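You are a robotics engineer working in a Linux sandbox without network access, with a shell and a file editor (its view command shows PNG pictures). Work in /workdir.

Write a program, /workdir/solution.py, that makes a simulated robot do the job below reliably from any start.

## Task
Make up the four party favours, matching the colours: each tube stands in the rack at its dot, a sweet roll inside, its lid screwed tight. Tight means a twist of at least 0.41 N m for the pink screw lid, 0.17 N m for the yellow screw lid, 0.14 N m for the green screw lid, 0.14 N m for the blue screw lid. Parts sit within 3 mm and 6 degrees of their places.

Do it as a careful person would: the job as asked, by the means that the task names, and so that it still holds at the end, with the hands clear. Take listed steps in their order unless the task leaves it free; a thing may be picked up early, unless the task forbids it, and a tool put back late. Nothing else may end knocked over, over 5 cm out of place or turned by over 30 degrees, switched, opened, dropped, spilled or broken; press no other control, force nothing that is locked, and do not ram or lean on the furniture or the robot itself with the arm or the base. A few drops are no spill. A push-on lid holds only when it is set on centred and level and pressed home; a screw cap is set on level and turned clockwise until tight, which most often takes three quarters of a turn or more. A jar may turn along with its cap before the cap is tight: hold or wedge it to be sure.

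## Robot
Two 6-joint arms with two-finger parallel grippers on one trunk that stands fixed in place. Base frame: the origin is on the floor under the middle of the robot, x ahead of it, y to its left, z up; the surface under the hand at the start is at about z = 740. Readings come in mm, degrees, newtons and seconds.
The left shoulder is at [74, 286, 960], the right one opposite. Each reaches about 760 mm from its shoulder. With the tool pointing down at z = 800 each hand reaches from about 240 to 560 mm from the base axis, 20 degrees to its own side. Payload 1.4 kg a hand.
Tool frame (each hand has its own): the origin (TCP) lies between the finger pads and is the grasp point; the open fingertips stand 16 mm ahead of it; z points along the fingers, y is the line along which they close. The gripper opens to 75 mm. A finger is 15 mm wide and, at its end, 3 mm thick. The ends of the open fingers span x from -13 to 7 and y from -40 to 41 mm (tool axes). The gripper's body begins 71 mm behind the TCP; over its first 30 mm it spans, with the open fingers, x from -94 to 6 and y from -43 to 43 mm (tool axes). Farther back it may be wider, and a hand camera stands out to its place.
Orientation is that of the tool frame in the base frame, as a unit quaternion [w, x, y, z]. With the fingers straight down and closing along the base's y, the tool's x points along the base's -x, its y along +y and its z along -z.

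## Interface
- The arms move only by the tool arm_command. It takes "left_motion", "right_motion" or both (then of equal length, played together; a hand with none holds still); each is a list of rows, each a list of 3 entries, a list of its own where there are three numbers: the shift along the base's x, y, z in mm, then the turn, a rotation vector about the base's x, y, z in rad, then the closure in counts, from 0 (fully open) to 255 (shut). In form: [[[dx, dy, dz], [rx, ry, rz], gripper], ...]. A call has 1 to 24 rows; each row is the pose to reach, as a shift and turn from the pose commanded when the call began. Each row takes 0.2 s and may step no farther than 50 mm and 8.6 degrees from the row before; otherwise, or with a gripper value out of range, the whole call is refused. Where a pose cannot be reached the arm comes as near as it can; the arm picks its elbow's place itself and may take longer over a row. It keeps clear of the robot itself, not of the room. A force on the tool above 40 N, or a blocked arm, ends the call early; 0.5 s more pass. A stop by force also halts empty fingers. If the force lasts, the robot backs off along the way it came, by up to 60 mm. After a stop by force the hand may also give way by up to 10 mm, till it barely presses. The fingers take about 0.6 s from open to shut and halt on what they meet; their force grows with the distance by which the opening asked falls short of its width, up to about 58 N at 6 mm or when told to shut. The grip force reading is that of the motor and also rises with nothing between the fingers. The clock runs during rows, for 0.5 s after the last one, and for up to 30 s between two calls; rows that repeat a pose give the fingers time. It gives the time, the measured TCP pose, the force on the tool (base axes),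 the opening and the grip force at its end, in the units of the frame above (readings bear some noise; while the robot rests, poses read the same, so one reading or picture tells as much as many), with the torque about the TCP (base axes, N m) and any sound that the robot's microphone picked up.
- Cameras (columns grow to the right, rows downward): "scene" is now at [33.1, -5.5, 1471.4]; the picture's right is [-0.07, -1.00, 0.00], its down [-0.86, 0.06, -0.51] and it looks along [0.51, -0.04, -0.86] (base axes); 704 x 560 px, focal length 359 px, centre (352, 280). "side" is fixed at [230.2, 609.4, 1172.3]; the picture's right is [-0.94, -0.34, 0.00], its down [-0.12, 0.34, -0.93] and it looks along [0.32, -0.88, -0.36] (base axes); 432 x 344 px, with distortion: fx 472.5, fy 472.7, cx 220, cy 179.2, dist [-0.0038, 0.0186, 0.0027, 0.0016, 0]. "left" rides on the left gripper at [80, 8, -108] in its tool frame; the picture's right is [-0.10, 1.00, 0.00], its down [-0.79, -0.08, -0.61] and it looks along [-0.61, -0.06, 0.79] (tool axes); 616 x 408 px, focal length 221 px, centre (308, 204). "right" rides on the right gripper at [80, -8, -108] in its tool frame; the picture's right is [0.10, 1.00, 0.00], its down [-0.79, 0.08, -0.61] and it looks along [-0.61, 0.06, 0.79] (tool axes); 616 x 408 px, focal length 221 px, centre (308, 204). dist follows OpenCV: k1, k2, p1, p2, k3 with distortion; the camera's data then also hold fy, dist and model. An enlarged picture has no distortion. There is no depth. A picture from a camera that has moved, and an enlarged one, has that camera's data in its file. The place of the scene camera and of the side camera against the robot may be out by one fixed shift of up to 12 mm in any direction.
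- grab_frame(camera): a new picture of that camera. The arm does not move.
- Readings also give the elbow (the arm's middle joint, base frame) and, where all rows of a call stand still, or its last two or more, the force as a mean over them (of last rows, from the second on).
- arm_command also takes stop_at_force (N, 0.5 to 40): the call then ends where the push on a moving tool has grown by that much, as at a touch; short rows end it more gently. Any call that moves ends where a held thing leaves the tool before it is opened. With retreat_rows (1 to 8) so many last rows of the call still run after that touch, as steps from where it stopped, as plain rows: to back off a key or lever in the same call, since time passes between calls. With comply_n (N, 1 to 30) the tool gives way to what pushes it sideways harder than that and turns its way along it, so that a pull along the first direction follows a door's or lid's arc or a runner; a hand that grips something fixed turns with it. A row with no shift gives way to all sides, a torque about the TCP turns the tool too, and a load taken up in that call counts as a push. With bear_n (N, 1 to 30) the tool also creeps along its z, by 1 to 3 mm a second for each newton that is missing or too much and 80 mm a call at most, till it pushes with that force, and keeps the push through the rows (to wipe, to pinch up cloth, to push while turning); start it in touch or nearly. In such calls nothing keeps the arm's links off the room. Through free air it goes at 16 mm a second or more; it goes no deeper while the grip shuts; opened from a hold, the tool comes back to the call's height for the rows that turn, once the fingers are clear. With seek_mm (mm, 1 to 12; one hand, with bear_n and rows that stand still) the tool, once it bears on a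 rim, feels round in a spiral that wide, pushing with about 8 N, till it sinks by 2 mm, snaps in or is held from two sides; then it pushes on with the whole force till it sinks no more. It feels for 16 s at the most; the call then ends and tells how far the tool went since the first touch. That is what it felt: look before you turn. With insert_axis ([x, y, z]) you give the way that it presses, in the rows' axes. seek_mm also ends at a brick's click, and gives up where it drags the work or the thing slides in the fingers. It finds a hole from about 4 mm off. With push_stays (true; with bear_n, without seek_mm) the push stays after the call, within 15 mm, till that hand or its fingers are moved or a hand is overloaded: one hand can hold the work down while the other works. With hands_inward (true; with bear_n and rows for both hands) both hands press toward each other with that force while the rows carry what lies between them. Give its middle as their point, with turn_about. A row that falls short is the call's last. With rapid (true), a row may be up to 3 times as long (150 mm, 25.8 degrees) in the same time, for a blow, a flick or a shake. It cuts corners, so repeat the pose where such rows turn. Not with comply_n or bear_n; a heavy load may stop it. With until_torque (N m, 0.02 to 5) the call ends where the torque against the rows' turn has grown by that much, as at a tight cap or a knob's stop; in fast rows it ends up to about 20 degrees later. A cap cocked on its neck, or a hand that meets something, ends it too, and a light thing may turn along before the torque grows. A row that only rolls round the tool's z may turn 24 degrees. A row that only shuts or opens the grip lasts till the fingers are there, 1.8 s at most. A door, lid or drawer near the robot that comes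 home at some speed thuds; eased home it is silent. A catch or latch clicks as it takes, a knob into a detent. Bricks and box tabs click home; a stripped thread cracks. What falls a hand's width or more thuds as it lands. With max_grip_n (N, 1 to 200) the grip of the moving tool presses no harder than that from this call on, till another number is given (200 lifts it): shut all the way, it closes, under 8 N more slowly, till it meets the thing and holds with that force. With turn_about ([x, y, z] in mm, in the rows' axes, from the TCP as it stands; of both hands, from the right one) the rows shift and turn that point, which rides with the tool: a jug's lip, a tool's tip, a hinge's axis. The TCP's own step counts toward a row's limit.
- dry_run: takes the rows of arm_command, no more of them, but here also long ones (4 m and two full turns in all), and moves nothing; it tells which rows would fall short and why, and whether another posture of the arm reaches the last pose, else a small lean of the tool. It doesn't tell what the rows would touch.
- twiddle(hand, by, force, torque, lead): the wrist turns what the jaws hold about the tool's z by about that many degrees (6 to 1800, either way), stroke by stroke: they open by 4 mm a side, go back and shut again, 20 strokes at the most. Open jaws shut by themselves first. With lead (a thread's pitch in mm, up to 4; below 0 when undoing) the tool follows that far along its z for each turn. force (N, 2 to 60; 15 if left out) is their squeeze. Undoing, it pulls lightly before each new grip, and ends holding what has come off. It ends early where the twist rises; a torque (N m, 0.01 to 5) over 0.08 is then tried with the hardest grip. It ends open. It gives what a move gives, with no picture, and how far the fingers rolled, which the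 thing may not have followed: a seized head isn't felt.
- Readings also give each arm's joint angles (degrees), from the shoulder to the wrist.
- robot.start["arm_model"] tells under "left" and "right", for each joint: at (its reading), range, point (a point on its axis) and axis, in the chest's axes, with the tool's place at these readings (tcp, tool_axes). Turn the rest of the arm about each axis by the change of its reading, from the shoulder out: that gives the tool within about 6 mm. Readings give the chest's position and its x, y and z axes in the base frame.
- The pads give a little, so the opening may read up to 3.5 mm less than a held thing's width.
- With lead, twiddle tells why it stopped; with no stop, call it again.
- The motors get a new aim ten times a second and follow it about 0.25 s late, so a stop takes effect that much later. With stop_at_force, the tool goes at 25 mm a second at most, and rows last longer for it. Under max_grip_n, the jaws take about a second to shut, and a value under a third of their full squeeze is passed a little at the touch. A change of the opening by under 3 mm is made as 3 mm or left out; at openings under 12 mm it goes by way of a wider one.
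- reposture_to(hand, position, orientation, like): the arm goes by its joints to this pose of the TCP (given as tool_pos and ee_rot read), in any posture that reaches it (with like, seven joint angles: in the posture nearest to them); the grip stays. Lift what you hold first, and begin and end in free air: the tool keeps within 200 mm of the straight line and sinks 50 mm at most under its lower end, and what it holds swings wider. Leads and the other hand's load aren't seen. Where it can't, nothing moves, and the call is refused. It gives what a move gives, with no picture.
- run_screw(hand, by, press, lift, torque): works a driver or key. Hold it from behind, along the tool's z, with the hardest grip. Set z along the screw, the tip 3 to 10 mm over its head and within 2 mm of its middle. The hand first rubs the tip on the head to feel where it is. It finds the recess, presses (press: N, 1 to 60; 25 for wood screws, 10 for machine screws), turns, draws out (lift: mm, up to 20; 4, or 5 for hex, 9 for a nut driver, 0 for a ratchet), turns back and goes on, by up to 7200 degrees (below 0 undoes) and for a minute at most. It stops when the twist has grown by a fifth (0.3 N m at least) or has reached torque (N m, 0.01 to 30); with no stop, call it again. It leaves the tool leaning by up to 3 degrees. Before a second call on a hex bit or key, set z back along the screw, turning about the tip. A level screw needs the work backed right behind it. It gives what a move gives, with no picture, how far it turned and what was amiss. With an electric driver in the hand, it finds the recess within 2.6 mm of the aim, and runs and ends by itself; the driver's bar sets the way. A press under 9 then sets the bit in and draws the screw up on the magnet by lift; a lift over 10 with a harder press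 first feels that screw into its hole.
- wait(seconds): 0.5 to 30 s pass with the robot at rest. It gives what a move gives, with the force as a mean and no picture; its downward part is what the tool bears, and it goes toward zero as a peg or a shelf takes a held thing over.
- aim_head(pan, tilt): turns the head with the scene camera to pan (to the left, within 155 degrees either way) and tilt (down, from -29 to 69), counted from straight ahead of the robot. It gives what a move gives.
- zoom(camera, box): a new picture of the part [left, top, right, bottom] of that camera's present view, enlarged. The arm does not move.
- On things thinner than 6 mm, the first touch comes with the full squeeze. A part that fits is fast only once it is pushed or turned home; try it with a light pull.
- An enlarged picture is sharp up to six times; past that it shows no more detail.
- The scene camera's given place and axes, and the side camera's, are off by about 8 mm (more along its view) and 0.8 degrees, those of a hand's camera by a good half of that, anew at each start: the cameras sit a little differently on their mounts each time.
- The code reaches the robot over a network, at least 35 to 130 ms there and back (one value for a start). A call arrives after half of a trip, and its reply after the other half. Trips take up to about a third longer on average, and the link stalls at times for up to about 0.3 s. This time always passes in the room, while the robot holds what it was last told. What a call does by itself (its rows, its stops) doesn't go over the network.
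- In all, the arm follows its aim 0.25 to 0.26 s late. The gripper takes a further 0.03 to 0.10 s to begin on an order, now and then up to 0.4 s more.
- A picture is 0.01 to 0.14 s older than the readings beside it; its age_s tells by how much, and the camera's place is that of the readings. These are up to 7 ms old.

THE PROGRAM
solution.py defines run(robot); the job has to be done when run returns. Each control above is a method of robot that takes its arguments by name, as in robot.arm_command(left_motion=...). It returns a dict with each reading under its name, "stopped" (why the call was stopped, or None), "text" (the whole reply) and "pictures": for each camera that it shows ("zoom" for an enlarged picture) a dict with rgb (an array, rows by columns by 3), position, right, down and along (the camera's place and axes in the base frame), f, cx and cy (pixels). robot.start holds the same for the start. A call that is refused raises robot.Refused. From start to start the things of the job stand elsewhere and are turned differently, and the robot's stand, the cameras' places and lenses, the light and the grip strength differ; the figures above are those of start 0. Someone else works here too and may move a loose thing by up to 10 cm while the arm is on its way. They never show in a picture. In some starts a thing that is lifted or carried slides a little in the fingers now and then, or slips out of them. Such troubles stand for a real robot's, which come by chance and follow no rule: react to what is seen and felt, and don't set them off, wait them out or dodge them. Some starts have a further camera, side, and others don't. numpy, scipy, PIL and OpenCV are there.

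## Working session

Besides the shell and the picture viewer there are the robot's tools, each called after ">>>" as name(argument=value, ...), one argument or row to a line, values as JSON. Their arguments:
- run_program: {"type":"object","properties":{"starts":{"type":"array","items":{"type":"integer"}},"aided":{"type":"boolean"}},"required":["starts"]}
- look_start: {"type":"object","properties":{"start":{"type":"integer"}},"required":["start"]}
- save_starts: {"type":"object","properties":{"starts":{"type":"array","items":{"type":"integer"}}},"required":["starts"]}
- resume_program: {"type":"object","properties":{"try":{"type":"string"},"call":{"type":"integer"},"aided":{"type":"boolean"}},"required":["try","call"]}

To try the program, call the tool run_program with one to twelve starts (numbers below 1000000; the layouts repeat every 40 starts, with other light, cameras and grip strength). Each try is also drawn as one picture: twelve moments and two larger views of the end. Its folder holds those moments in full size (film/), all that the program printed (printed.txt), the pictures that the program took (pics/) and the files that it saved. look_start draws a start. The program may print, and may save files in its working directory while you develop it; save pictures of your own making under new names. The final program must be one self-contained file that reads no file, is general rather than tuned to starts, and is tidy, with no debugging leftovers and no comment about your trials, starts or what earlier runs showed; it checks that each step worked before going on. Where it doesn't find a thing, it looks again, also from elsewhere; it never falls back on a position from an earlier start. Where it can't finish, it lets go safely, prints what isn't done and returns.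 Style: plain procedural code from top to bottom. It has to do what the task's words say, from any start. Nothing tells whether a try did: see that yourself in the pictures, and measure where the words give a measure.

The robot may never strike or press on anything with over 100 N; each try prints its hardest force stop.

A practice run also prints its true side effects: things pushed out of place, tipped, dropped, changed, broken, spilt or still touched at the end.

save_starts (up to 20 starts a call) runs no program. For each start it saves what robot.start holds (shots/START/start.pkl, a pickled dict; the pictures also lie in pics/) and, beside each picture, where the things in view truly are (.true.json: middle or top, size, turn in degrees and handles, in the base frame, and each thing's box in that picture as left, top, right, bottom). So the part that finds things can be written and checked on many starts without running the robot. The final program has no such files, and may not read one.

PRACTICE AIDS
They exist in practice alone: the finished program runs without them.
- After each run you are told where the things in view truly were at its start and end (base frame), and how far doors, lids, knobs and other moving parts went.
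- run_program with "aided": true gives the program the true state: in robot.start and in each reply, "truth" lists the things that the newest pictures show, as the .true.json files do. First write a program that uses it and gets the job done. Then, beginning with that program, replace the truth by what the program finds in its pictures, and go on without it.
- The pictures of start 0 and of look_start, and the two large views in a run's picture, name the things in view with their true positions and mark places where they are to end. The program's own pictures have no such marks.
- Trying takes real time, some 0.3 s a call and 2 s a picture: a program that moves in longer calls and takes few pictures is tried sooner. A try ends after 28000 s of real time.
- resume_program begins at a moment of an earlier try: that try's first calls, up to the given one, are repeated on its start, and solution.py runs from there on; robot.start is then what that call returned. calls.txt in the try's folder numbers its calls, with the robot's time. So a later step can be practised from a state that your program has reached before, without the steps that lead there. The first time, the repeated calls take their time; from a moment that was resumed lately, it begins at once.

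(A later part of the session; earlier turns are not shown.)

```bash
cd /workdir; ls; wc -l src/*; cat build.sh; cat src/p1_model.py
```

```text
__pycache__
bak
build.sh
dev
pics
runs
shots
solution.py
src
start0
   83 src/dbg.py
  119 src/p1_model.py
  280 src/p2_vision.py
  122 src/p3_map.py
  203 src/p4_plan.py
  224 src/p5_motion.py
  379 src/p6_job.py
 1410 total
#!/bin/bash
# build.sh [dbg]
cd /workdir
cat src/p[1-9]_*.py > solution.py
if [ "$1" = dbg ]; then cat src/dbg.py >> solution.py; [ -n "$2" ] && cat $2 >> solution.py; fi
python3 -m py_compile solution.py && wc -l solution.py
"""Make up four party favours.

Each tube is filled and closed on the table, tightened in the air between the two hands and then
stood in the rack. The scene camera maps the table; the hand cameras guide every grasp and placing.
Lengths are in mm, angles in degrees. A thing is a dict: kind, colour, foot (middle of its
underside) and frame (its axes as columns, z along the thing).
"""
import itertools
import math

import cv2
import numpy as np
from scipy.optimize import linear_sum_assignment
from scipy.spatial.transform import Rotation

# ---------------------------------------------------------------- the job and its parts

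COLOURS = ('pink', 'yellow', 'green', 'blue')
TIGHT = {'pink': 0.41, 'yellow': 0.17, 'green': 0.14, 'blue': 0.14}
# The loose things of one colour at first, once the roll is in, and once the lid is on.
STAGES = (('lid', 'roll', 'tube'), ('lid', 'filled'), ('capped',))
TABLE = 740.0
UP = np.array([0.0, 0.0, 1.0])

# Cylinders: radius, lower end, upper end, and whether the ends are closed.
BAND = (17.2, 46.0, 64.0, False)
LID = (20.3, 0.0, 17.6, True)
ROLL = (10.5, 0.5, 75.0, True)
WALL = (17.0, 3.3, 46.0, False)
TUBE_FLOOR = 4.0
LID_SEAT = 76.0
LID_REST = 80.0
# Radius and height of the whole thing, and the height and force at which it is gripped.
BULK = {'lid': (20.5, 18), 'roll': (10.5, 76), 'tube': (17, 90), 'filled': (17, 90), 'capped': (20.5, 96)}
GRIP = {'lid': (11, 30), 'roll': (69, 15), 'tube': (70, 30), 'filled': (70, 30), 'capped': (87, 40)}
HOLD_HEIGHT = 20.0
RACK_HALF = np.array([135.0, 36.0])
RACK_TOP = 34.0
HOLES = (-99.0, -33.0, 33.0, 99.0)
HOLE_RADIUS = 18.0
HOLE_FLOOR = 8.0
DOT_OFFSET = -28.0
DOT_RADIUS = 7.0
# Middle and half width of each colour's hue, and its least saturation.
HUES = {'pink': (332, 26, 0.17), 'yellow': (52, 13, 0.42), 'green': (128, 36, 0.17), 'blue': (224, 22, 0.30),
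        'brown': (20, 19, 0.25)}

# ---------------------------------------------------------------- geometry of the robot

SIDE = {'left': 1, 'right': -1}
JOINT_LOW = np.array([-148, -88, 2, -88, 2, -118.0])
JOINT_HIGH = np.array([173, 118, 175, 88, 178, 118.0])
# The trunk's front upper edge (x, z), and balls in the tool frame that must stay clear of it.
TRUNK = np.array([142.0, 829.0])
BALLS = np.array([[86, 0, -115, 55], [-44, 0, -166, 100], [-44, 0, -80, 128]])
DOWN = np.diag([-1.0, 1.0, -1.0])
PINCH = np.array([0.0, 0.0, 8.0])


def unit(v):
    return np.asarray(v, float) / np.linalg.norm(v)


def turn(axis, angle):
    return Rotation.from_rotvec(unit(axis) * math.radians(angle)).as_matrix()


def onto(a, b):
    """The least rotation that lays the unit vector a onto b."""
    axis = np.cross(a, b)
    return turn(axis + [1e-12, 0, 0], math.degrees(math.atan2(np.linalg.norm(axis), a @ b)))


def angle_between(a, b):
    return math.degrees(math.atan2(np.linalg.norm(np.cross(a, b)), a @ b))


def heading(v):
    return math.degrees(math.atan2(v[1], v[0]))


def attitude(yaw, tilt):
    """Tool axes with the fingers leaning from straight down by tilt, towards yaw."""
    return turn(UP, yaw) @ turn([0, 1, 0], -tilt) @ DOWN


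def shoulder(hand):
    return np.array([60.0, 300.0 * SIDE[hand], 960.0])


def joints(hand, p, R):
    """The six joint angles for a tool pose, or None beyond the arm's length."""
    wrist = p - R @ [44, 0, 166.4] - shoulder(hand)
    azimuth = math.atan2(wrist[1], wrist[0])
    c, s = math.cos(azimuth), math.sin(azimuth)
    M = np.array([[c, s, 0], [-s, c, 0], [0, 0, 1]]) @ R
    pitch = math.atan2(-M[2, 2], M[0, 2])
    swing = math.asin(min(max(M[1, 2], -1), 1))
    roll = math.atan2(M[1, 0], M[1, 1])
    out = math.hypot(wrist[0], wrist[1]) - 20 - 74 * math.cos(pitch)
    high = wrist[2] + 74 * math.sin(pitch)
    span, upper, fore = math.hypot(out, high), 264.0, math.hypot(245, 60)
    if not 100 < span < upper + fore:
        return None
    lift = math.pi / 2 - math.atan2(high, out) - math.acos((upper ** 2 + span ** 2 - fore ** 2) / (2 * upper * span))
    elbow = math.pi - math.acos((upper ** 2 + fore ** 2 - span ** 2) / (2 * upper * fore)) + math.atan2(60, 245)
    side = SIDE[hand]
    return np.degrees([-side * azimuth, lift, elbow, pitch - lift - elbow + math.pi / 2,
                       math.pi / 2 + side * swing, -side * roll])


def reachable(hand, p, R, spare=0.0):
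    """Whether the arm reaches the pose with spare mm of reach, and as much of its joints, left over."""
    outward = unit((p - shoulder(hand)) * [1, 1, 0])
    for q in (joints(hand, p, R), joints(hand, p + spare * outward, R)):
        if q is None or (q < JOINT_LOW + spare / 6).any() or (q > JOINT_HIGH - spare / 6).any():
            return False
    beyond = np.maximum((p + BALLS[:, :3] @ R.T)[:, ::2] - TRUNK, 0)
    return (np.hypot(*beyond.T) > BALLS[:, 3] + spare / 2).all()
```

```bash
cd /workdir; cat src/p2_vision.py
```

```text
# ---------------------------------------------------------------- finding things in a picture

def thing_at(kind, colour, foot, frame=np.eye(3)):
    return {'kind': kind, 'colour': colour, 'foot': np.asarray(foot, float), 'frame': frame, 'lid': LID_SEAT}


def upright(thing):
    return thing['frame'][2, 2] > 0.8


def lying(kind, colour, yaw, place=np.zeros(2)):
    """A thing on its side with its middle over a place, pointing towards yaw."""
    frame = turn(UP, yaw) @ turn([0, 1, 0], 87.5 if kind == 'capped' else 90)
    radius, height = BULK[kind]
    return thing_at(kind, colour, [*place[:2], TABLE + radius - 1.5 * (kind == 'capped')] - frame[:, 2] * height / 2, frame)


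def point_on(thing, height):
    return thing['foot'] + height * thing['frame'][:, 2]


def cylinders(thing):
    """The coloured cylinders of a thing; the first gives its place."""
    inside = (ROLL[0], ROLL[1] + TUBE_FLOOR, ROLL[2] + TUBE_FLOOR, True)
    lid = (LID[0], thing['lid'], thing['lid'] + LID[2], True)
    return {'lid': [LID], 'roll': [ROLL], 'tube': [BAND], 'filled': [BAND, inside],
            'capped': [BAND, lid, inside]}[thing['kind']]


def middle(thing):
    return point_on(thing, RACK_TOP if thing['kind'] == 'rack' else sum(cylinders(thing)[0][1:3]) / 2)


def end_for_end(thing):
    """A lying thing turned round about its coloured middle."""
    spin = turn(UP, 180)
    return {**thing, 'foot': middle(thing) + spin @ (thing['foot'] - middle(thing)), 'frame': spin @ thing['frame']}


def project(cam, points):
    d = np.asarray(points, float) - cam['position']
    depth = np.maximum(d @ cam['along'], 1.0)
    return np.stack([cam['f'] * (d @ cam['right']) / depth + cam['cx'] - 0.5,
                     cam['f'] * (d @ cam['down']) / depth + cam['cy'] - 0.5], -1)


def ray(cam, pixel):
    return (cam['along'] + cam['right'] * (pixel[0] + 0.5 - cam['cx']) / cam['f']
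            + cam['down'] * (pixel[1] + 0.5 - cam['cy']) / cam['f'])


def on_level(cam, direction, z):
    return cam['position'] + direction * (z - cam['position'][2]) / direction[2]


def pixels_per_mm(cam, point):
    return cam['f'] / max((point - cam['position']) @ cam['along'], 30.0)


def develop(cam):
    """The picture with its white set right, and how strongly each pixel shows each colour."""
    rgb = cam['rgb'].astype(np.float32)
    low, high = rgb.min(2), rgb.max(2)
    pale = high - low <= max(0.25, np.percentile((high - low) / (high + 1), 10)) * high
    pale &= low >= np.percentile(low[pale], 70)
    image = cv2.GaussianBlur(rgb * (200 / np.maximum(np.median(rgb[pale], 0), 1)), (0, 0), 0.8)
    h, s, v = cv2.split(cv2.cvtColor(image / 200, cv2.COLOR_RGB2HSV))
    cam = {**cam, 'image': image, 'saturation': s, 'value': v, 'shown': np.ones_like(v)}
    for colour, (hue, span, least) in HUES.items():
        cam[colour] = (np.clip((span - np.abs((h - hue + 180) % 360 - 180)) / 4, 0, 1)
                       * np.clip((s - least) / 0.1 + 0.5, 0, 1) * np.clip((v - 0.12) / 0.08, 0, 1))
    cam['brown'] *= np.clip((0.72 - v) / 0.1, 0, 1)
    return cam


def sample(image, pixels):
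    pixels = np.asarray(pixels, np.float32)
    return cv2.remap(image, pixels[..., 0], pixels[..., 1], cv2.INTER_LINEAR, borderMode=cv2.BORDER_REPLICATE)


def cylinder_edges(eye, foot, axis, cylinder, n=28):
    """Points on a cylinder's visible edges, with each edge's direction and outward side."""
    radius, low, high, closed = cylinder
    height = (eye - foot) @ axis
    towards = unit(eye - foot - height * axis + 1e-6)
    limit = math.acos(min(radius / max((eye - foot) @ towards, 1e-6), 1.0))
    rows = []
    for level, sign in ((low, -1), (high, 1)):
        if closed and (height - level) * sign > 0:
            rows += [(a, level, 0, 0) for a in np.linspace(limit, 2 * math.pi - limit, n + 2)[1:-1]]
        else:
            rows += [(a, level, sign, 0) for a in np.linspace(-limit, limit, n + 2)[1:-1]]
    for side in (-1, 1):
        levels = np.linspace(low, high, 2 + (n // 4 if high - low < 30 else n * 2 // 3))[1:-1]
        rows += [(side * limit, level, 0, 1) for level in levels]
    angle, level, sign, straight = np.array(rows).T[:, :, None]
    radial = np.cos(angle) * towards + np.sin(angle) * np.cross(axis, towards)
    return (foot + radius * radial + level * axis, np.where(straight, axis, np.cross(axis, radial)),
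            np.where(sign, sign * axis, radial))


def rack_circles(rack):
    """Points round the rack's holes and dots, with the outward direction at each."""
    circles = []
    for x, (y, radius, n) in itertools.product(HOLES, ((0, HOLE_RADIUS, 40), (DOT_OFFSET, DOT_RADIUS, 16))):
        angle = np.arange(n) * 2 * math.pi / n
        radial = np.stack([np.cos(angle), np.sin(angle), np.zeros(n)], 1) @ rack['frame'].T
        circles.append((rack['foot'] + rack['frame'] @ [x, y, RACK_TOP] + radius * radial, radial))
    return circles


def rack_edges(eye, rack, fine):
    """The same for the rack; a fine fit leaves out its foot, which lies in shadow."""
    eye = (eye - rack['foot']) @ rack['frame']
    rows = []
    for k, sign in itertools.product((0, 1), (-1, 1)):
        out, along = sign * np.eye(3)[k], np.eye(3)[1 - k]
        facing = eye @ out > RACK_HALF[k]
        if not (fine and facing):
            for t in np.arange(3 - RACK_HALF[1 - k], RACK_HALF[1 - k], 6):
                rows.append((out * RACK_HALF[k] + t * along + (not facing) * RACK_TOP * UP, along, -UP if facing else out))
    points, along, out = np.array(rows).transpose(1, 0, 2) @ rack['frame'].T
    return [(points + rack['foot'], along, out)] + [
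        (rim, np.cross(rack['frame'][:, 2], radial), -radial) for rim, radial in rack_circles(rack)]


def thing_edges(eye, thing, fine):
    """All edges of a thing, and which of them bound its colour; the clear wall serves a fine fit only."""
    if thing['kind'] == 'rack':
        edges = rack_edges(eye, thing, fine)
    else:
        parts = cylinders(thing)[:2 if thing['kind'] == 'capped' else 1]
        edges = [cylinder_edges(eye, thing['foot'], thing['frame'][:, 2], part) for part in parts]
    coloured = sum(len(edge[0]) for edge in edges)
    if fine and thing['kind'] in ('tube', 'filled', 'capped'):
        wall = cylinder_edges(eye, thing['foot'], thing['frame'][:, 2], WALL)
        edges.append([column[wall[2] @ thing['frame'][:, 2] < 0.5] for column in wall])
    points, along, out = (np.vstack(column) for column in zip(*edges))
    return points, along, out, np.arange(len(points)) < coloured


def hull(cam, points):
    return cv2.convexHull(project(cam, points).astype(np.float32))[:, 0]


def silhouette(cam, thing):
    """Polygons that cover the thing's coloured parts in the picture."""
    if thing['kind'] == 'rack':
        corners = np.array(list(itertools.product((-1, 1), (-1, 1), (0, 1)))) * [*RACK_HALF, RACK_TOP]
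        return [hull(cam, thing['foot'] + corners @ thing['frame'].T)]
    polygons = []
    for part in cylinders(thing):
        points = cylinder_edges(cam['position'], thing['foot'], thing['frame'][:, 2], part, 12)[0]
        polygons.append(hull(cam, points) if part[3] else project(cam, np.vstack([points[:12], points[23:11:-1]])))
    return polygons


def paint(shape, polygons):
    canvas = np.zeros(shape, np.uint8)
    for polygon in polygons:
        cv2.fillPoly(canvas, [np.round(polygon * 8).astype(np.int32)], 1, shift=3)
    return canvas


def hide(cam, *bodies):
    """The picture with what lies behind these sets of points marked as not shown."""
    return {**cam, 'shown': cam['shown'] * (1 - paint(cam['shown'].shape, [hull(cam, points) for points in bodies]))}


def spot(cam, thing, within):
    """Slide the thing's silhouette over its colour; returns the thing where it matches best, and the match.

    That is done in a view that faces the thing squarely, or the rack's top."""
    flat, sight = thing['kind'] == 'rack', middle(thing) - cam['position']
    along = -thing['frame'][:, 2] if flat else unit(sight)
    right = unit(cam['right'] - (cam['right'] @ along) * along)
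    scale = 0.5 if flat else 1.0
    view = {'position': cam['position'], 'along': along, 'right': right, 'down': np.cross(along, right),
            'f': scale * sight @ along, 'cx': 0.5, 'cy': 0.5}
    polygons = silhouette(view, thing)
    rim, far = int(4 * scale), int(within * scale) + 1
    corner = np.floor(np.vstack(polygons).min(0)) - rim - 1
    w, h = np.minimum(np.vstack(polygons).max(0) - corner + rim + 2, 500).astype(int)
    inside = paint((h, w), [polygon - corner for polygon in polygons])
    if 'dots' in thing:
        inside &= 1 - paint((h, w), [project(view, points) - corner for points, _ in rack_circles(thing)])
    ring = cv2.dilate(inside, np.ones((2 * rim + 1, 2 * rim + 1), np.uint8)) - inside
    grid = np.stack(np.meshgrid(np.arange(-far, w + far), np.arange(-far, h + far)), -1) + corner
    pixels = project(cam, cam['position'] + view['f'] * along + grid @ [right, view['down']]).astype(np.float32)
    shown, coloured = (cv2.remap(layer, pixels, None, cv2.INTER_LINEAR) for layer in (cam['shown'], cam[thing['colour']]))
    shares = []
    for area in (inside.astype(np.float32), ring.astype(np.float32)):
        in_view = cv2.matchTemplate(shown, area, cv2.TM_CCORR)
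        least = max(0.6 * in_view[far, far], 0.08 * area.sum() + 1)
        shares.append(cv2.matchTemplate(coloured * shown, area, cv2.TM_CCORR) / np.maximum(in_view, least))
    _, match, _, at = cv2.minMaxLoc(shares[0] - shares[1])
    return {**thing, 'foot': thing['foot'] + (np.array(at) - far) @ [right, view['down']] / scale}, match


def edge_offsets(image, pixels, normals, reach):
    """How far along each normal the strongest edge lies, and its strength; of a mask, only where it ends."""
    t = np.arange(-reach - 1, reach + 1.01, 0.5)
    profile = sample(image, pixels[:, None] + t[None, :, None] * normals[:, None])
    fall = profile[:, :-2] - profile[:, 2:]
    slope = np.linalg.norm(fall, axis=2) / 40 if image.ndim == 3 else np.maximum(fall, 0) * 3
    t = t[1:-1]
    k = np.clip((slope * np.exp(-0.5 * (t / reach) ** 2)).argmax(1), 1, len(t) - 2)
    before, peak, after = (slope[np.arange(len(k)), k + j] for j in (-1, 0, 1))
    offset = t[k] + 0.5 * np.clip(0.5 * (before - after) / np.minimum(before - 2 * peak + after, -1e-6), -1, 1)
    return offset, np.where(np.abs(offset) < reach - 0.3, np.minimum(peak, 1), 0)


def fit_edges(cam, mask, model, prior, reaches):
    """Parameters that lay a model's edges on the picture's, and the share of edges then found.

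    The model gives a view and edges for its parameters; it is led in on the mask, then set on the picture."""
    x = np.zeros(len(prior))
    size = np.array(mask.shape[::-1])
    for reach, fine in [(r, False) for r in reaches] + [(r, True) for r in (4, 3, 2.5, 2, 2)]:
        view, points, along, out, coloured = model(x, fine)
        pixels = project(view, points)
        normals = (project(view, points + 0.1 * along) - pixels)[:, ::-1] * [1, -1]
        normals /= np.linalg.norm(normals, axis=1, keepdims=True) + 1e-9
        normals *= np.where(((project(view, points + 0.1 * out) - pixels) * normals).sum(1) < 0, -1, 1)[:, None]
        offset, weight = edge_offsets(cam['image'] if fine else mask, pixels, normals, reach)
        in_view = ((pixels > 2) & (pixels < size - 3)).all(1) & (sample(cam['shown'], [pixels + 2 * normals])[0] > 0.5)
        weight = weight * in_view * (sample(mask, [pixels - 2.5 * normals])[0] > 0.4 * coloured - 0.01 if fine else 1)
        J = np.zeros((len(pixels), len(x)))
        for j, nudge in enumerate(1e-3 * np.eye(len(x))):
            moved = project(*model(x + nudge, fine)[:2])
            if len(moved) == len(pixels):
                J[:, j] = ((moved - pixels) * normals).sum(1) / 1e-3
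        step = np.zeros(len(x))
        for share in (0.6, 0.3, 0.15):
            w = weight ** 2 / (max(reach * share, 0.35) ** 2 + (offset - J @ step) ** 2)
            step = np.linalg.solve(J.T @ (w[:, None] * J) + np.diag(prior ** -2.0), J.T @ (w * offset) - x / prior ** 2)
        x = x + step
    found = (weight > 0.15) & (np.abs(offset - J @ step) < 0.9)
    shares = [(found & edges).sum() / max((in_view & edges).sum(), 40) for edges in (coloured, ~coloured)]
    return x, shares[0] * (1 + 0.4 * shares[1])


def fit(cam, thing, lean=4.0, level=False):
    """The thing set exactly on its edges, and the fit's quality; with level, it keeps its height."""
    pivot = middle(thing)

    def moved(x):
        spin = Rotation.from_rotvec(thing['frame'] @ np.radians(x[3:6])).as_matrix()
        return {**thing, 'foot': pivot + x[:3] + spin @ (thing['foot'] - pivot), 'frame': spin @ thing['frame'],
                'lid': thing['lid'] + x[6]}

    prior = np.array([20, 20, 0.01 if level else 20, *np.where(np.abs(thing['frame'][2]) > 0.9, 6.0, lean), 4.0])
    reach = max(4.0, (6 if thing['kind'] == 'rack' else 3) * pixels_per_mm(cam, pivot))
    x, quality = fit_edges(cam, cam[thing['colour']], lambda x, fine: (cam, *thing_edges(cam['position'], moved(x), fine)),
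                           prior, (reach, reach, reach * 0.6 + 1, 4))
    return moved(x), quality


def mounted(hand, p, R, mount):
    """Place and axes of a hand's camera, given how it sits off its nominal place."""
    side = SIDE[hand]
    axes = np.array([[-0.0973 * side, 0.9953, 0], [-0.7870, -0.0770 * side, -0.6121], [-0.6092, -0.0594 * side, 0.7908]])
    right, down, along = axes @ (R @ Rotation.from_rotvec(np.radians(mount[3:])).as_matrix()).T
    return {'position': p + R @ ([80, 7.75 * side, -108] + mount[:3]), 'right': right, 'down': down, 'along': along}


def fit_mount(hand, cam, gap):
    """How a hand's camera sits on its mount, from the edges of the open fingers, and the fit's quality."""
    lines = [([8, 0, 14.2], [-6.5, 0, 14.9], 5, -1), ([-6.5, 0, 14.9], [-33, 0, -22], 14, -1),
             ([7, 1.4, 16], [7, 6.4, -11], 12, 1), ([7, 6.5, -13], [7, 12, -26], 6, 1)]
    rows = []
    for side, (start, end, n, outer) in itertools.product((-1, 1), lines):
        start, end = (np.array([start, end]) + [0, gap / 2, 0]) * [1, side, 1]
        rows += [(start + t * (end - start), unit(end - start), [0, side * outer, 0]) for t in np.linspace(0, 1, n + 2)[1:-1]]
    edges = (*np.array(rows).transpose(1, 0, 2), np.ones(len(rows), bool))
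    dark = np.clip((0.4 - cam['value']) / 0.12, 0, 1)
    return fit_edges(cam, dark, lambda x, fine: ({**cam, **mounted(hand, np.zeros(3), np.eye(3), x)}, *edges),
                     np.array([5, 5, 6, 0.1, 0.1, 0.1]), (50, 50, 30, 20, 10, 5))
```

```bash
cd /workdir; cat src/p3_map.py src/p4_plan.py
```

```text
# ---------------------------------------------------------------- mapping the table

AREA = np.array([[150.0, -480.0], [790.0, 420.0]])
CELL = 3.0


def patches(cam, colour, least):
    """Direction and size of each patch of a colour that lies on the table and covers so many square mm."""
    mask = cv2.dilate((cam[colour] > 0.4).astype(np.uint8), np.ones((5, 5)))
    count, _, stats, centres = cv2.connectedComponentsWithStats(mask)
    found = []
    for k in range(1, count):
        point = on_level(cam, ray(cam, centres[k]), TABLE + 30)
        scale = pixels_per_mm(cam, point)
        if (point[:2] > AREA[0]).all() and (point[:2] < AREA[1]).all() and stats[k, 4] > least * scale ** 2:
            found.append((ray(cam, centres[k]), max(stats[k, 2:4]) / scale / 2))
    return found


def best_match(cam, patch, poses):
    """Try a thing in several poses on a patch of its colour; returns the best of them and its match."""
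    direction, size = patch
    tries = []
    for thing in poses:
        start = thing['foot'] + on_level(cam, direction, middle(thing)[2]) - middle(thing)
        seen, match = spot(cam, {**thing, 'foot': start}, min(size, 70))
        slide = on_level(cam, middle(seen) - cam['position'], middle(thing)[2]) - middle(seen)
        tries.append(({**seen, 'foot': seen['foot'] + slide}, match))
    return max(tries, key=lambda result: result[1])


def find_rack(cam, known):
    """The rack, with the colour of the dot at each hole; a rack seen before keeps its way round."""
    poses = [thing_at('rack', 'brown', [0, 0, TABLE], turn(UP, yaw)) for yaw in range(0, 180, 6)]
    rack, match = max((best_match(cam, patch, poses) for patch in patches(cam, 'brown', 6000)),
                      key=lambda result: result[1], default=(None, 0))
    if match < 0.45:
        return known
    ways = [{**rack, 'frame': rack['frame'] @ turn(UP, yaw)} for yaw in (0, 180)]
    if known:
        rack = max(ways, key=lambda way: way['frame'][:, 0] @ known['frame'][:, 0])
        return {**fit(cam, rack, 0.01, True)[0], 'dots': known['dots']}
    readings = []
    for way in ways:
        rack = fit(cam, way, 0.01, True)[0]
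        pixels = project(cam, rack['foot'] + np.array([[x, DOT_OFFSET, RACK_TOP] for x in HOLES]) @ rack['frame'].T)
        shown = np.array([sample(cv2.blur(cam[colour], (3, 3)), [pixels])[0] for colour in COLOURS])
        colours, holes = linear_sum_assignment(-shown)
        readings.append((shown[colours, holes].sum(), {**rack, 'dots': {c: HOLES[k] for c, k in zip(COLOURS, holes)}}))
    dots, rack = max(readings, key=lambda reading: reading[0])
    return rack if dots > 2.3 else None


def candidates(cam, colour, kinds, fallen):
    """What each patch of a colour may be, with how well that is borne out and the pixels it covers."""
    found = []
    for patch, kind in itertools.product(patches(cam, colour, 200), kinds):
        groups = [[thing_at(kind, colour, [0, 0, TABLE])]]
        if fallen:
            groups.append([lying(kind, colour, yaw) for yaw in range(0, 180 if kind in ('lid', 'roll', 'tube') else 360, 15)])
        for poses in groups:
            thing, match = best_match(cam, patch, poses)
            if match > 0.4:
                ways = [thing, end_for_end(thing)] if kind == 'tube' and not upright(thing) else [thing]
                thing, quality = max((fit(cam, way, 0.01, True) for way in ways), key=lambda way: way[1])
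                trust = spot(cam, thing, 2)[1] * min(quality, 1)
                if trust > 0.2:
                    found.append({**thing, 'trust': trust, 'covers': paint(cam['shown'].shape, silhouette(cam, thing)) > 0})
    return found


def hole(rack, colour):
    return rack['foot'] + rack['frame'] @ [rack['dots'][colour], 0, HOLE_FLOOR]


def find_parts(cam, colour, rack, stages, fallen):
    """The parts of one colour by kind, at the stage that accounts best for the picture."""
    racked = thing_at('capped', colour, hole(rack, colour))
    if spot(cam, racked, 4)[1] > 0.5:
        return {'racked': racked}
    found = candidates(cam, colour, set(sum(stages, ())), fallen)
    best, best_worth = {}, 0.0
    for kinds in stages:
        for parts in itertools.product(*([thing for thing in found if thing['kind'] == kind] for kind in kinds)):
            worth = sum(thing['covers'].sum() * (thing['trust'] - 0.35) for thing in parts)
            worth -= sum((a['covers'] & b['covers']).sum() for a, b in itertools.combinations(parts, 2))
            if worth > best_worth:
                best, best_worth = {thing['kind']: thing for thing in parts}, worth
    if not fallen and min([thing['trust'] for thing in best.values()] or [0]) < 0.45:
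        return find_parts(cam, colour, rack, stages, True)
    return best


def cells(points):
    """Column and row of points on the maps of the table."""
    return (np.asarray(points)[..., :2] - AREA[0]) / CELL


def map_table(cam, things):
    """Two maps in mm: the distance to anything foreign on the table, and to that or the table's edge."""
    x, y = np.meshgrid(*(np.arange(low, high, CELL) for low, high in AREA.T))
    pixels = project(cam, np.stack([x, y, np.full_like(x, TABLE)], -1))
    known = np.zeros(cam['value'].shape, np.uint8)
    for thing in things:
        outline = np.vstack(silhouette(cam, thing if thing['kind'] in ('rack', 'lid', 'roll') else {**thing, 'kind': 'capped'})
                            + ([] if thing['kind'] == 'rack' else silhouette(cam, {**thing, 'kind': 'lid'})))
        known |= paint(known.shape, [cv2.convexHull(outline.astype(np.float32))[:, 0]])
    margin = 2 * int(7 * pixels_per_mm(cam, np.array([450, 0, TABLE]))) + 1
    bare = np.maximum((cam['saturation'] < 0.18) & (cam['value'] > 0.55), cv2.dilate(known, np.ones((margin, margin))))
    bare = cv2.remap(bare, *pixels.astype(np.float32).transpose(2, 0, 1), cv2.INTER_NEAREST)
    bare = cv2.morphologyEx(cv2.medianBlur(bare, 3), cv2.MORPH_OPEN, np.ones((3, 3)))
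    outline = max(cv2.findContours(bare, cv2.RETR_EXTERNAL, cv2.CHAIN_APPROX_SIMPLE)[0], key=cv2.contourArea)
    top = cv2.fillConvexPoly(np.zeros_like(bare), cv2.convexHull(outline), 1)
    foreign = cv2.erode(top, np.ones((5, 5))) & (1 - bare)
    return [CELL * cv2.distanceTransform(free, cv2.DIST_L2, 5) for free in (1 - foreign, top & bare)]


def map_value(grid, points):
    column, row = np.clip(np.round(cells(points)), 0, np.array(grid.shape[::-1]) - 1).astype(int).T
    return grid[row, column]


# ---------------------------------------------------------------- planning grasps and paths

FOREIGN_HEIGHT = 75.0
ROOMY = 8.0
TILTS = (0, 10, 20, 30, 40, 50, 58, 65)
OTHER = {'left': 'right', 'right': 'left'}


def box_points(low, high):
    return list(itertools.product(*(np.linspace(a, b, int((b - a) / 14) + 2) for a, b in zip(low, high))))


def hand_points(gap):
    """Points on the fingers, body, wrist and camera, in the tool frame."""
    points = []
    for z, side in itertools.product((16, 8, 0, -10, -20, -30, -40, -52, -62), (-1, 1)):
        back = np.interp(z, [-52, -40, -20, 0, 16], [-90, -57, -35, -17, -6])
        thick = np.interp(z, [-57, -40, -20, 0, 16], [29, 20, 12, 6, 3])
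        points += [(x, side * (gap / 2 + y), z) for x in np.linspace(back, 8, int((8 - back) / 12) + 2) for y in (0, thick)]
    points += box_points((-94, -43, -71), (8, 43, -71)) + box_points((74, -20, -127), (98, 20, -103))
    points += [(x, 0, -85 - x / 4) for x in range(8, 80, 12)] + box_points((5, -45, -200), (15, 45, -140))
    return np.array(points)


def body_points(thing):
    """Points on the outside of a thing."""
    radius, height = BULK[thing['kind']]
    ring = [(radius * math.cos(a), radius * math.sin(a)) for a in np.arange(10) * math.pi / 5]
    return thing['foot'] + np.array([(x, y, z) for x, y in ring for z in np.linspace(0, height, 4)]) @ thing['frame'].T


def opening(kind):
    return 2 * BULK[kind][0] + (16 if kind == 'lid' else 18)


def clearance(world, points, *ignored):
    """The least distance from the points to anything that stands on the table."""
    least = np.hypot(map_value(world['foreign'], points), np.maximum(points[:, 2] - TABLE - FOREIGN_HEIGHT, 0)).min()
    for thing in world['things']:
        if not any(thing is other for other in ignored):
            half, (radius, height) = (RACK_HALF, (0, RACK_TOP)) if thing['kind'] == 'rack' else (0, BULK[thing['kind']])
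            local = np.abs((points - point_on(thing, height / 2)) @ thing['frame'])
            aside = np.maximum(np.hypot(*np.maximum(local[:, :2] - half, 0).T) - radius, 0)
            least = min(least, np.hypot(aside, np.maximum(local[:, 2] - height / 2, 0)).min())
    return least


def grasp_point(thing, R):
    """Where the tool goes to pinch the thing; at a low thing it stays back so that the fingertips clear its base."""
    p = point_on(thing, GRIP[thing['kind']][0]) - R @ PINCH
    tips = p + np.array(list(itertools.product((-6, 8), (0,), (16,)))) @ R.T
    return p + UP * max(0.0, body_points(thing)[:, 2].min() + 3.5 - tips[:, 2].min())


def best_grasp(world, hand, thing, tilt, *ignored):
    """The best way round the thing to grip it at this tilt: its worth, its clearance and the tool's axes."""
    points = hand_points(opening(thing['kind']))
    best = (-1e9, -1.0, None)
    for yaw in range(0, 360, 12):
        R = thing['frame'] @ attitude(yaw, tilt)
        p = grasp_point(thing, R)
        if reachable(hand, p, R, 20) and reachable(hand, p + 55 * UP, R, 20):
            placed = p + points @ R.T
            if placed[points[:, 2] < -15, 2].min() > TABLE + 12:
                room = clearance(world, placed, *ignored)
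                q = joints(hand, p, R)
                worth = min(room, 18) - 0.03 * abs(q[5]) - 0.04 * abs(q[4] - 90)
                best = max(best, (worth, room, R), key=lambda grasp: grasp[0])
    return best


def plan_transfer(world, thing, foot, target=None):
    """The hand and the tool's axes at both ends for standing the thing at foot, with the least clearance."""
    there = {**thing, 'foot': foot, 'frame': np.eye(3)}
    best = {'worth': -1e9, 'room': -1.0}
    for hand, tilt in itertools.product(SIDE, TILTS):
        if 18 - 0.1 * abs(tilt) > best['worth']:
            start = best_grasp(world, hand, thing, tilt, thing)
            end = best_grasp(world, hand, there, tilt, thing, target) if start[1] >= 0 else start
            worth = min(start[0], end[0]) - 0.1 * abs(tilt)
            if end[1] >= 0 and worth > best['worth']:
                best = {'worth': worth, 'room': min(start[1], end[1]), 'hand': hand, 'thing': thing, 'foot': foot,
                        'target': target, 'start': start[2], 'end': end[2]}
    return best


def stroke_yaws(hand, foot):
    """The yaws between which a hand above this place screws a lid down."""
    ahead = heading(foot - shoulder(hand))
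    return ahead + 88, ahead - 88


def screwing_hand(world, tube):
    """The hand that can best turn a lid on this tube from straight above, if any can."""
    points = hand_points(opening('capped'))
    for hand in sorted(SIDE, key=lambda hand: np.linalg.norm(tube['foot'] - shoulder(hand))):
        p = tube['foot'] + (GRIP['capped'][0] + PINCH[2]) * UP
        axes = [attitude(yaw, 0) for yaw in np.linspace(*stroke_yaws(hand, p), 9)]
        if (all(reachable(hand, p + 40 * UP, R, 15) for R in axes)
                and clearance(world, np.vstack([p + points @ R.T for R in axes]), tube) > ROOMY):
            return hand
    return None


def free_spots(world, thing, near):
    """Places where the thing could stand, the roomiest and nearest to a point first."""
    spots = []
    for x, y in itertools.product(*(np.arange(low, high, 15.0) for low, high in AREA.T)):
        foot = np.array([x, y, TABLE])
        edge = map_value(world['room'], foot)
        if edge > 36 and x < world['rack']['foot'][0]:
            room = min(clearance(world, foot[None] + 10 * UP, thing), edge + 10)
            if room > 36:
                spots.append((min(room, 70) - 0.06 * np.linalg.norm(foot - near), foot))
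    return [foot for _, foot in sorted(spots, key=lambda spot: -spot[0])]


def plan_move_aside(world, thing, near, suits, tries=6):
    """A transfer of the thing to a free spot where it suits."""
    best, tried = {'worth': -1e9, 'room': -1.0}, []
    for foot in free_spots(world, thing, near):
        if all(np.linalg.norm(foot - other) > 40 for other in tried + [thing['foot']]):
            there = {**thing, 'foot': foot, 'frame': np.eye(3)}
            verdict = suits({**world, 'things': [there if t is thing else t for t in world['things']]}, there)
            if verdict:
                tried.append(foot)
                best = max(best, plan_transfer(world, thing, foot), key=lambda plan: plan['worth'])
                if best['room'] >= ROOMY or len(tried) == tries:
                    break
    return best


def plan_meeting(world, hand, favour):
    """Where the other hand can hold the lifted favour from the side, and the yaws left to this hand there."""
    other, points = OTHER[hand], hand_points(60)
    best = None
    for dx, dy, z in itertools.product(range(-120, 121, 30), range(-180, 181, 30), range(855, 950, 15)):
        foot = np.array([favour['foot'][0] + dx, favour['foot'][1] + dy, z])
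        cost = z + 0.15 * math.hypot(dx, dy) - 1.5 * min(map_value(world['room'], foot), 80)
        if best and cost >= best['cost']:
            continue
        ahead = heading(foot - shoulder(other))
        R = attitude(ahead, 86)
        path = [foot + HOLD_HEIGHT * UP - back * R[:, 2] for back in (0, 35, 70)]
        if not all(reachable(other, p, R, 25) for p in path):
            continue
        p = foot + (GRIP['capped'][0] + PINCH[2]) * UP
        yaws = [yaw for yaw in ahead + np.arange(60, -61, -10) if reachable(hand, p + 10 * UP, attitude(yaw, 0), 20)]
        if len(yaws) > 7 and clearance(world, np.vstack([p + points @ R.T for p in path]), favour) > 25:
            best = {'cost': cost, 'foot': foot, 'side': R, 'yaws': (yaws[0], yaws[-1])}
    return best


def sweep(hand, start, end, shares):
    """Poses between two poses, going round the shoulder; the tool's lean is kept apart from its yaw."""
    ends = []
    for p, R in (start, end):
        d = p - shoulder(hand)
        quaternion = Rotation.from_matrix(R @ DOWN).as_quat()
        yaw = math.degrees(2 * math.atan2(quaternion[2], quaternion[3]))
        lean = Rotation.from_matrix(turn(UP, -yaw) @ R @ DOWN).as_rotvec()
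        ends.append(np.array([math.hypot(d[0], d[1]), heading(d), d[2], (yaw - heading(d) + 180) % 360 - 180, *lean]))
    poses = []
    for share in shares:
        radius, azimuth, z, twist, *lean = ends[0] + share * (ends[1] - ends[0])
        poses.append((shoulder(hand) + turn(UP, azimuth) @ [radius, 0, z],
                      turn(UP, azimuth + twist) @ Rotation.from_rotvec(lean).as_matrix() @ DOWN))
    return poses


def raised(hand, pose, z):
    """The pose at a greater height, drawn in and leant outward as far as the arm needs there."""
    p, R = pose
    inward = unit((shoulder(hand) - p) * [1, 1, 0])
    for back in range(0, 160, 5):
        higher = (np.array([p[0], p[1], max(z, p[2])]) + back * inward, turn(np.cross(UP, inward), back / 5) @ R)
        if z <= p[2] or reachable(hand, *higher, 6):
            break
    return higher


def plan_path(world, hand, start, end, points, shift, *ignored):
    """Waypoints up, across and down, as low as leaves good clearance for the points that ride with the tool."""
    def room(pose):
        return clearance(world, pose[0] - shift + points @ pose[1].T, *ignored)

    ends = [(pose[0], room(pose)) for pose in (start, end)]
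    best = (-1e9, [end])
    for z in np.arange(min(start[0][2], end[0][2]), 1041, 20):
        way = [start, raised(hand, start, z), raised(hand, end, z), end]
        margin = 0.0
        for a, b in zip(way, way[1:]):
            steps = int(np.linalg.norm(b[0] - a[0]) / 20 + Rotation.from_matrix(b[1] @ a[1].T).magnitude() * 6) + 2
            for p, R in sweep(hand, a, b, np.linspace(0, 1, steps)[1:]):
                needed = min([25] + [gap - 3 + 0.4 * np.linalg.norm((p - at)[:2]) for at, gap in ends])
                margin = min(margin, room((p, R)) - needed - 5 * (not reachable(hand, p, R)))
        if margin > best[0]:
            best = (margin, way[1:])
        if margin >= 0:
            break
    return best[1]
```

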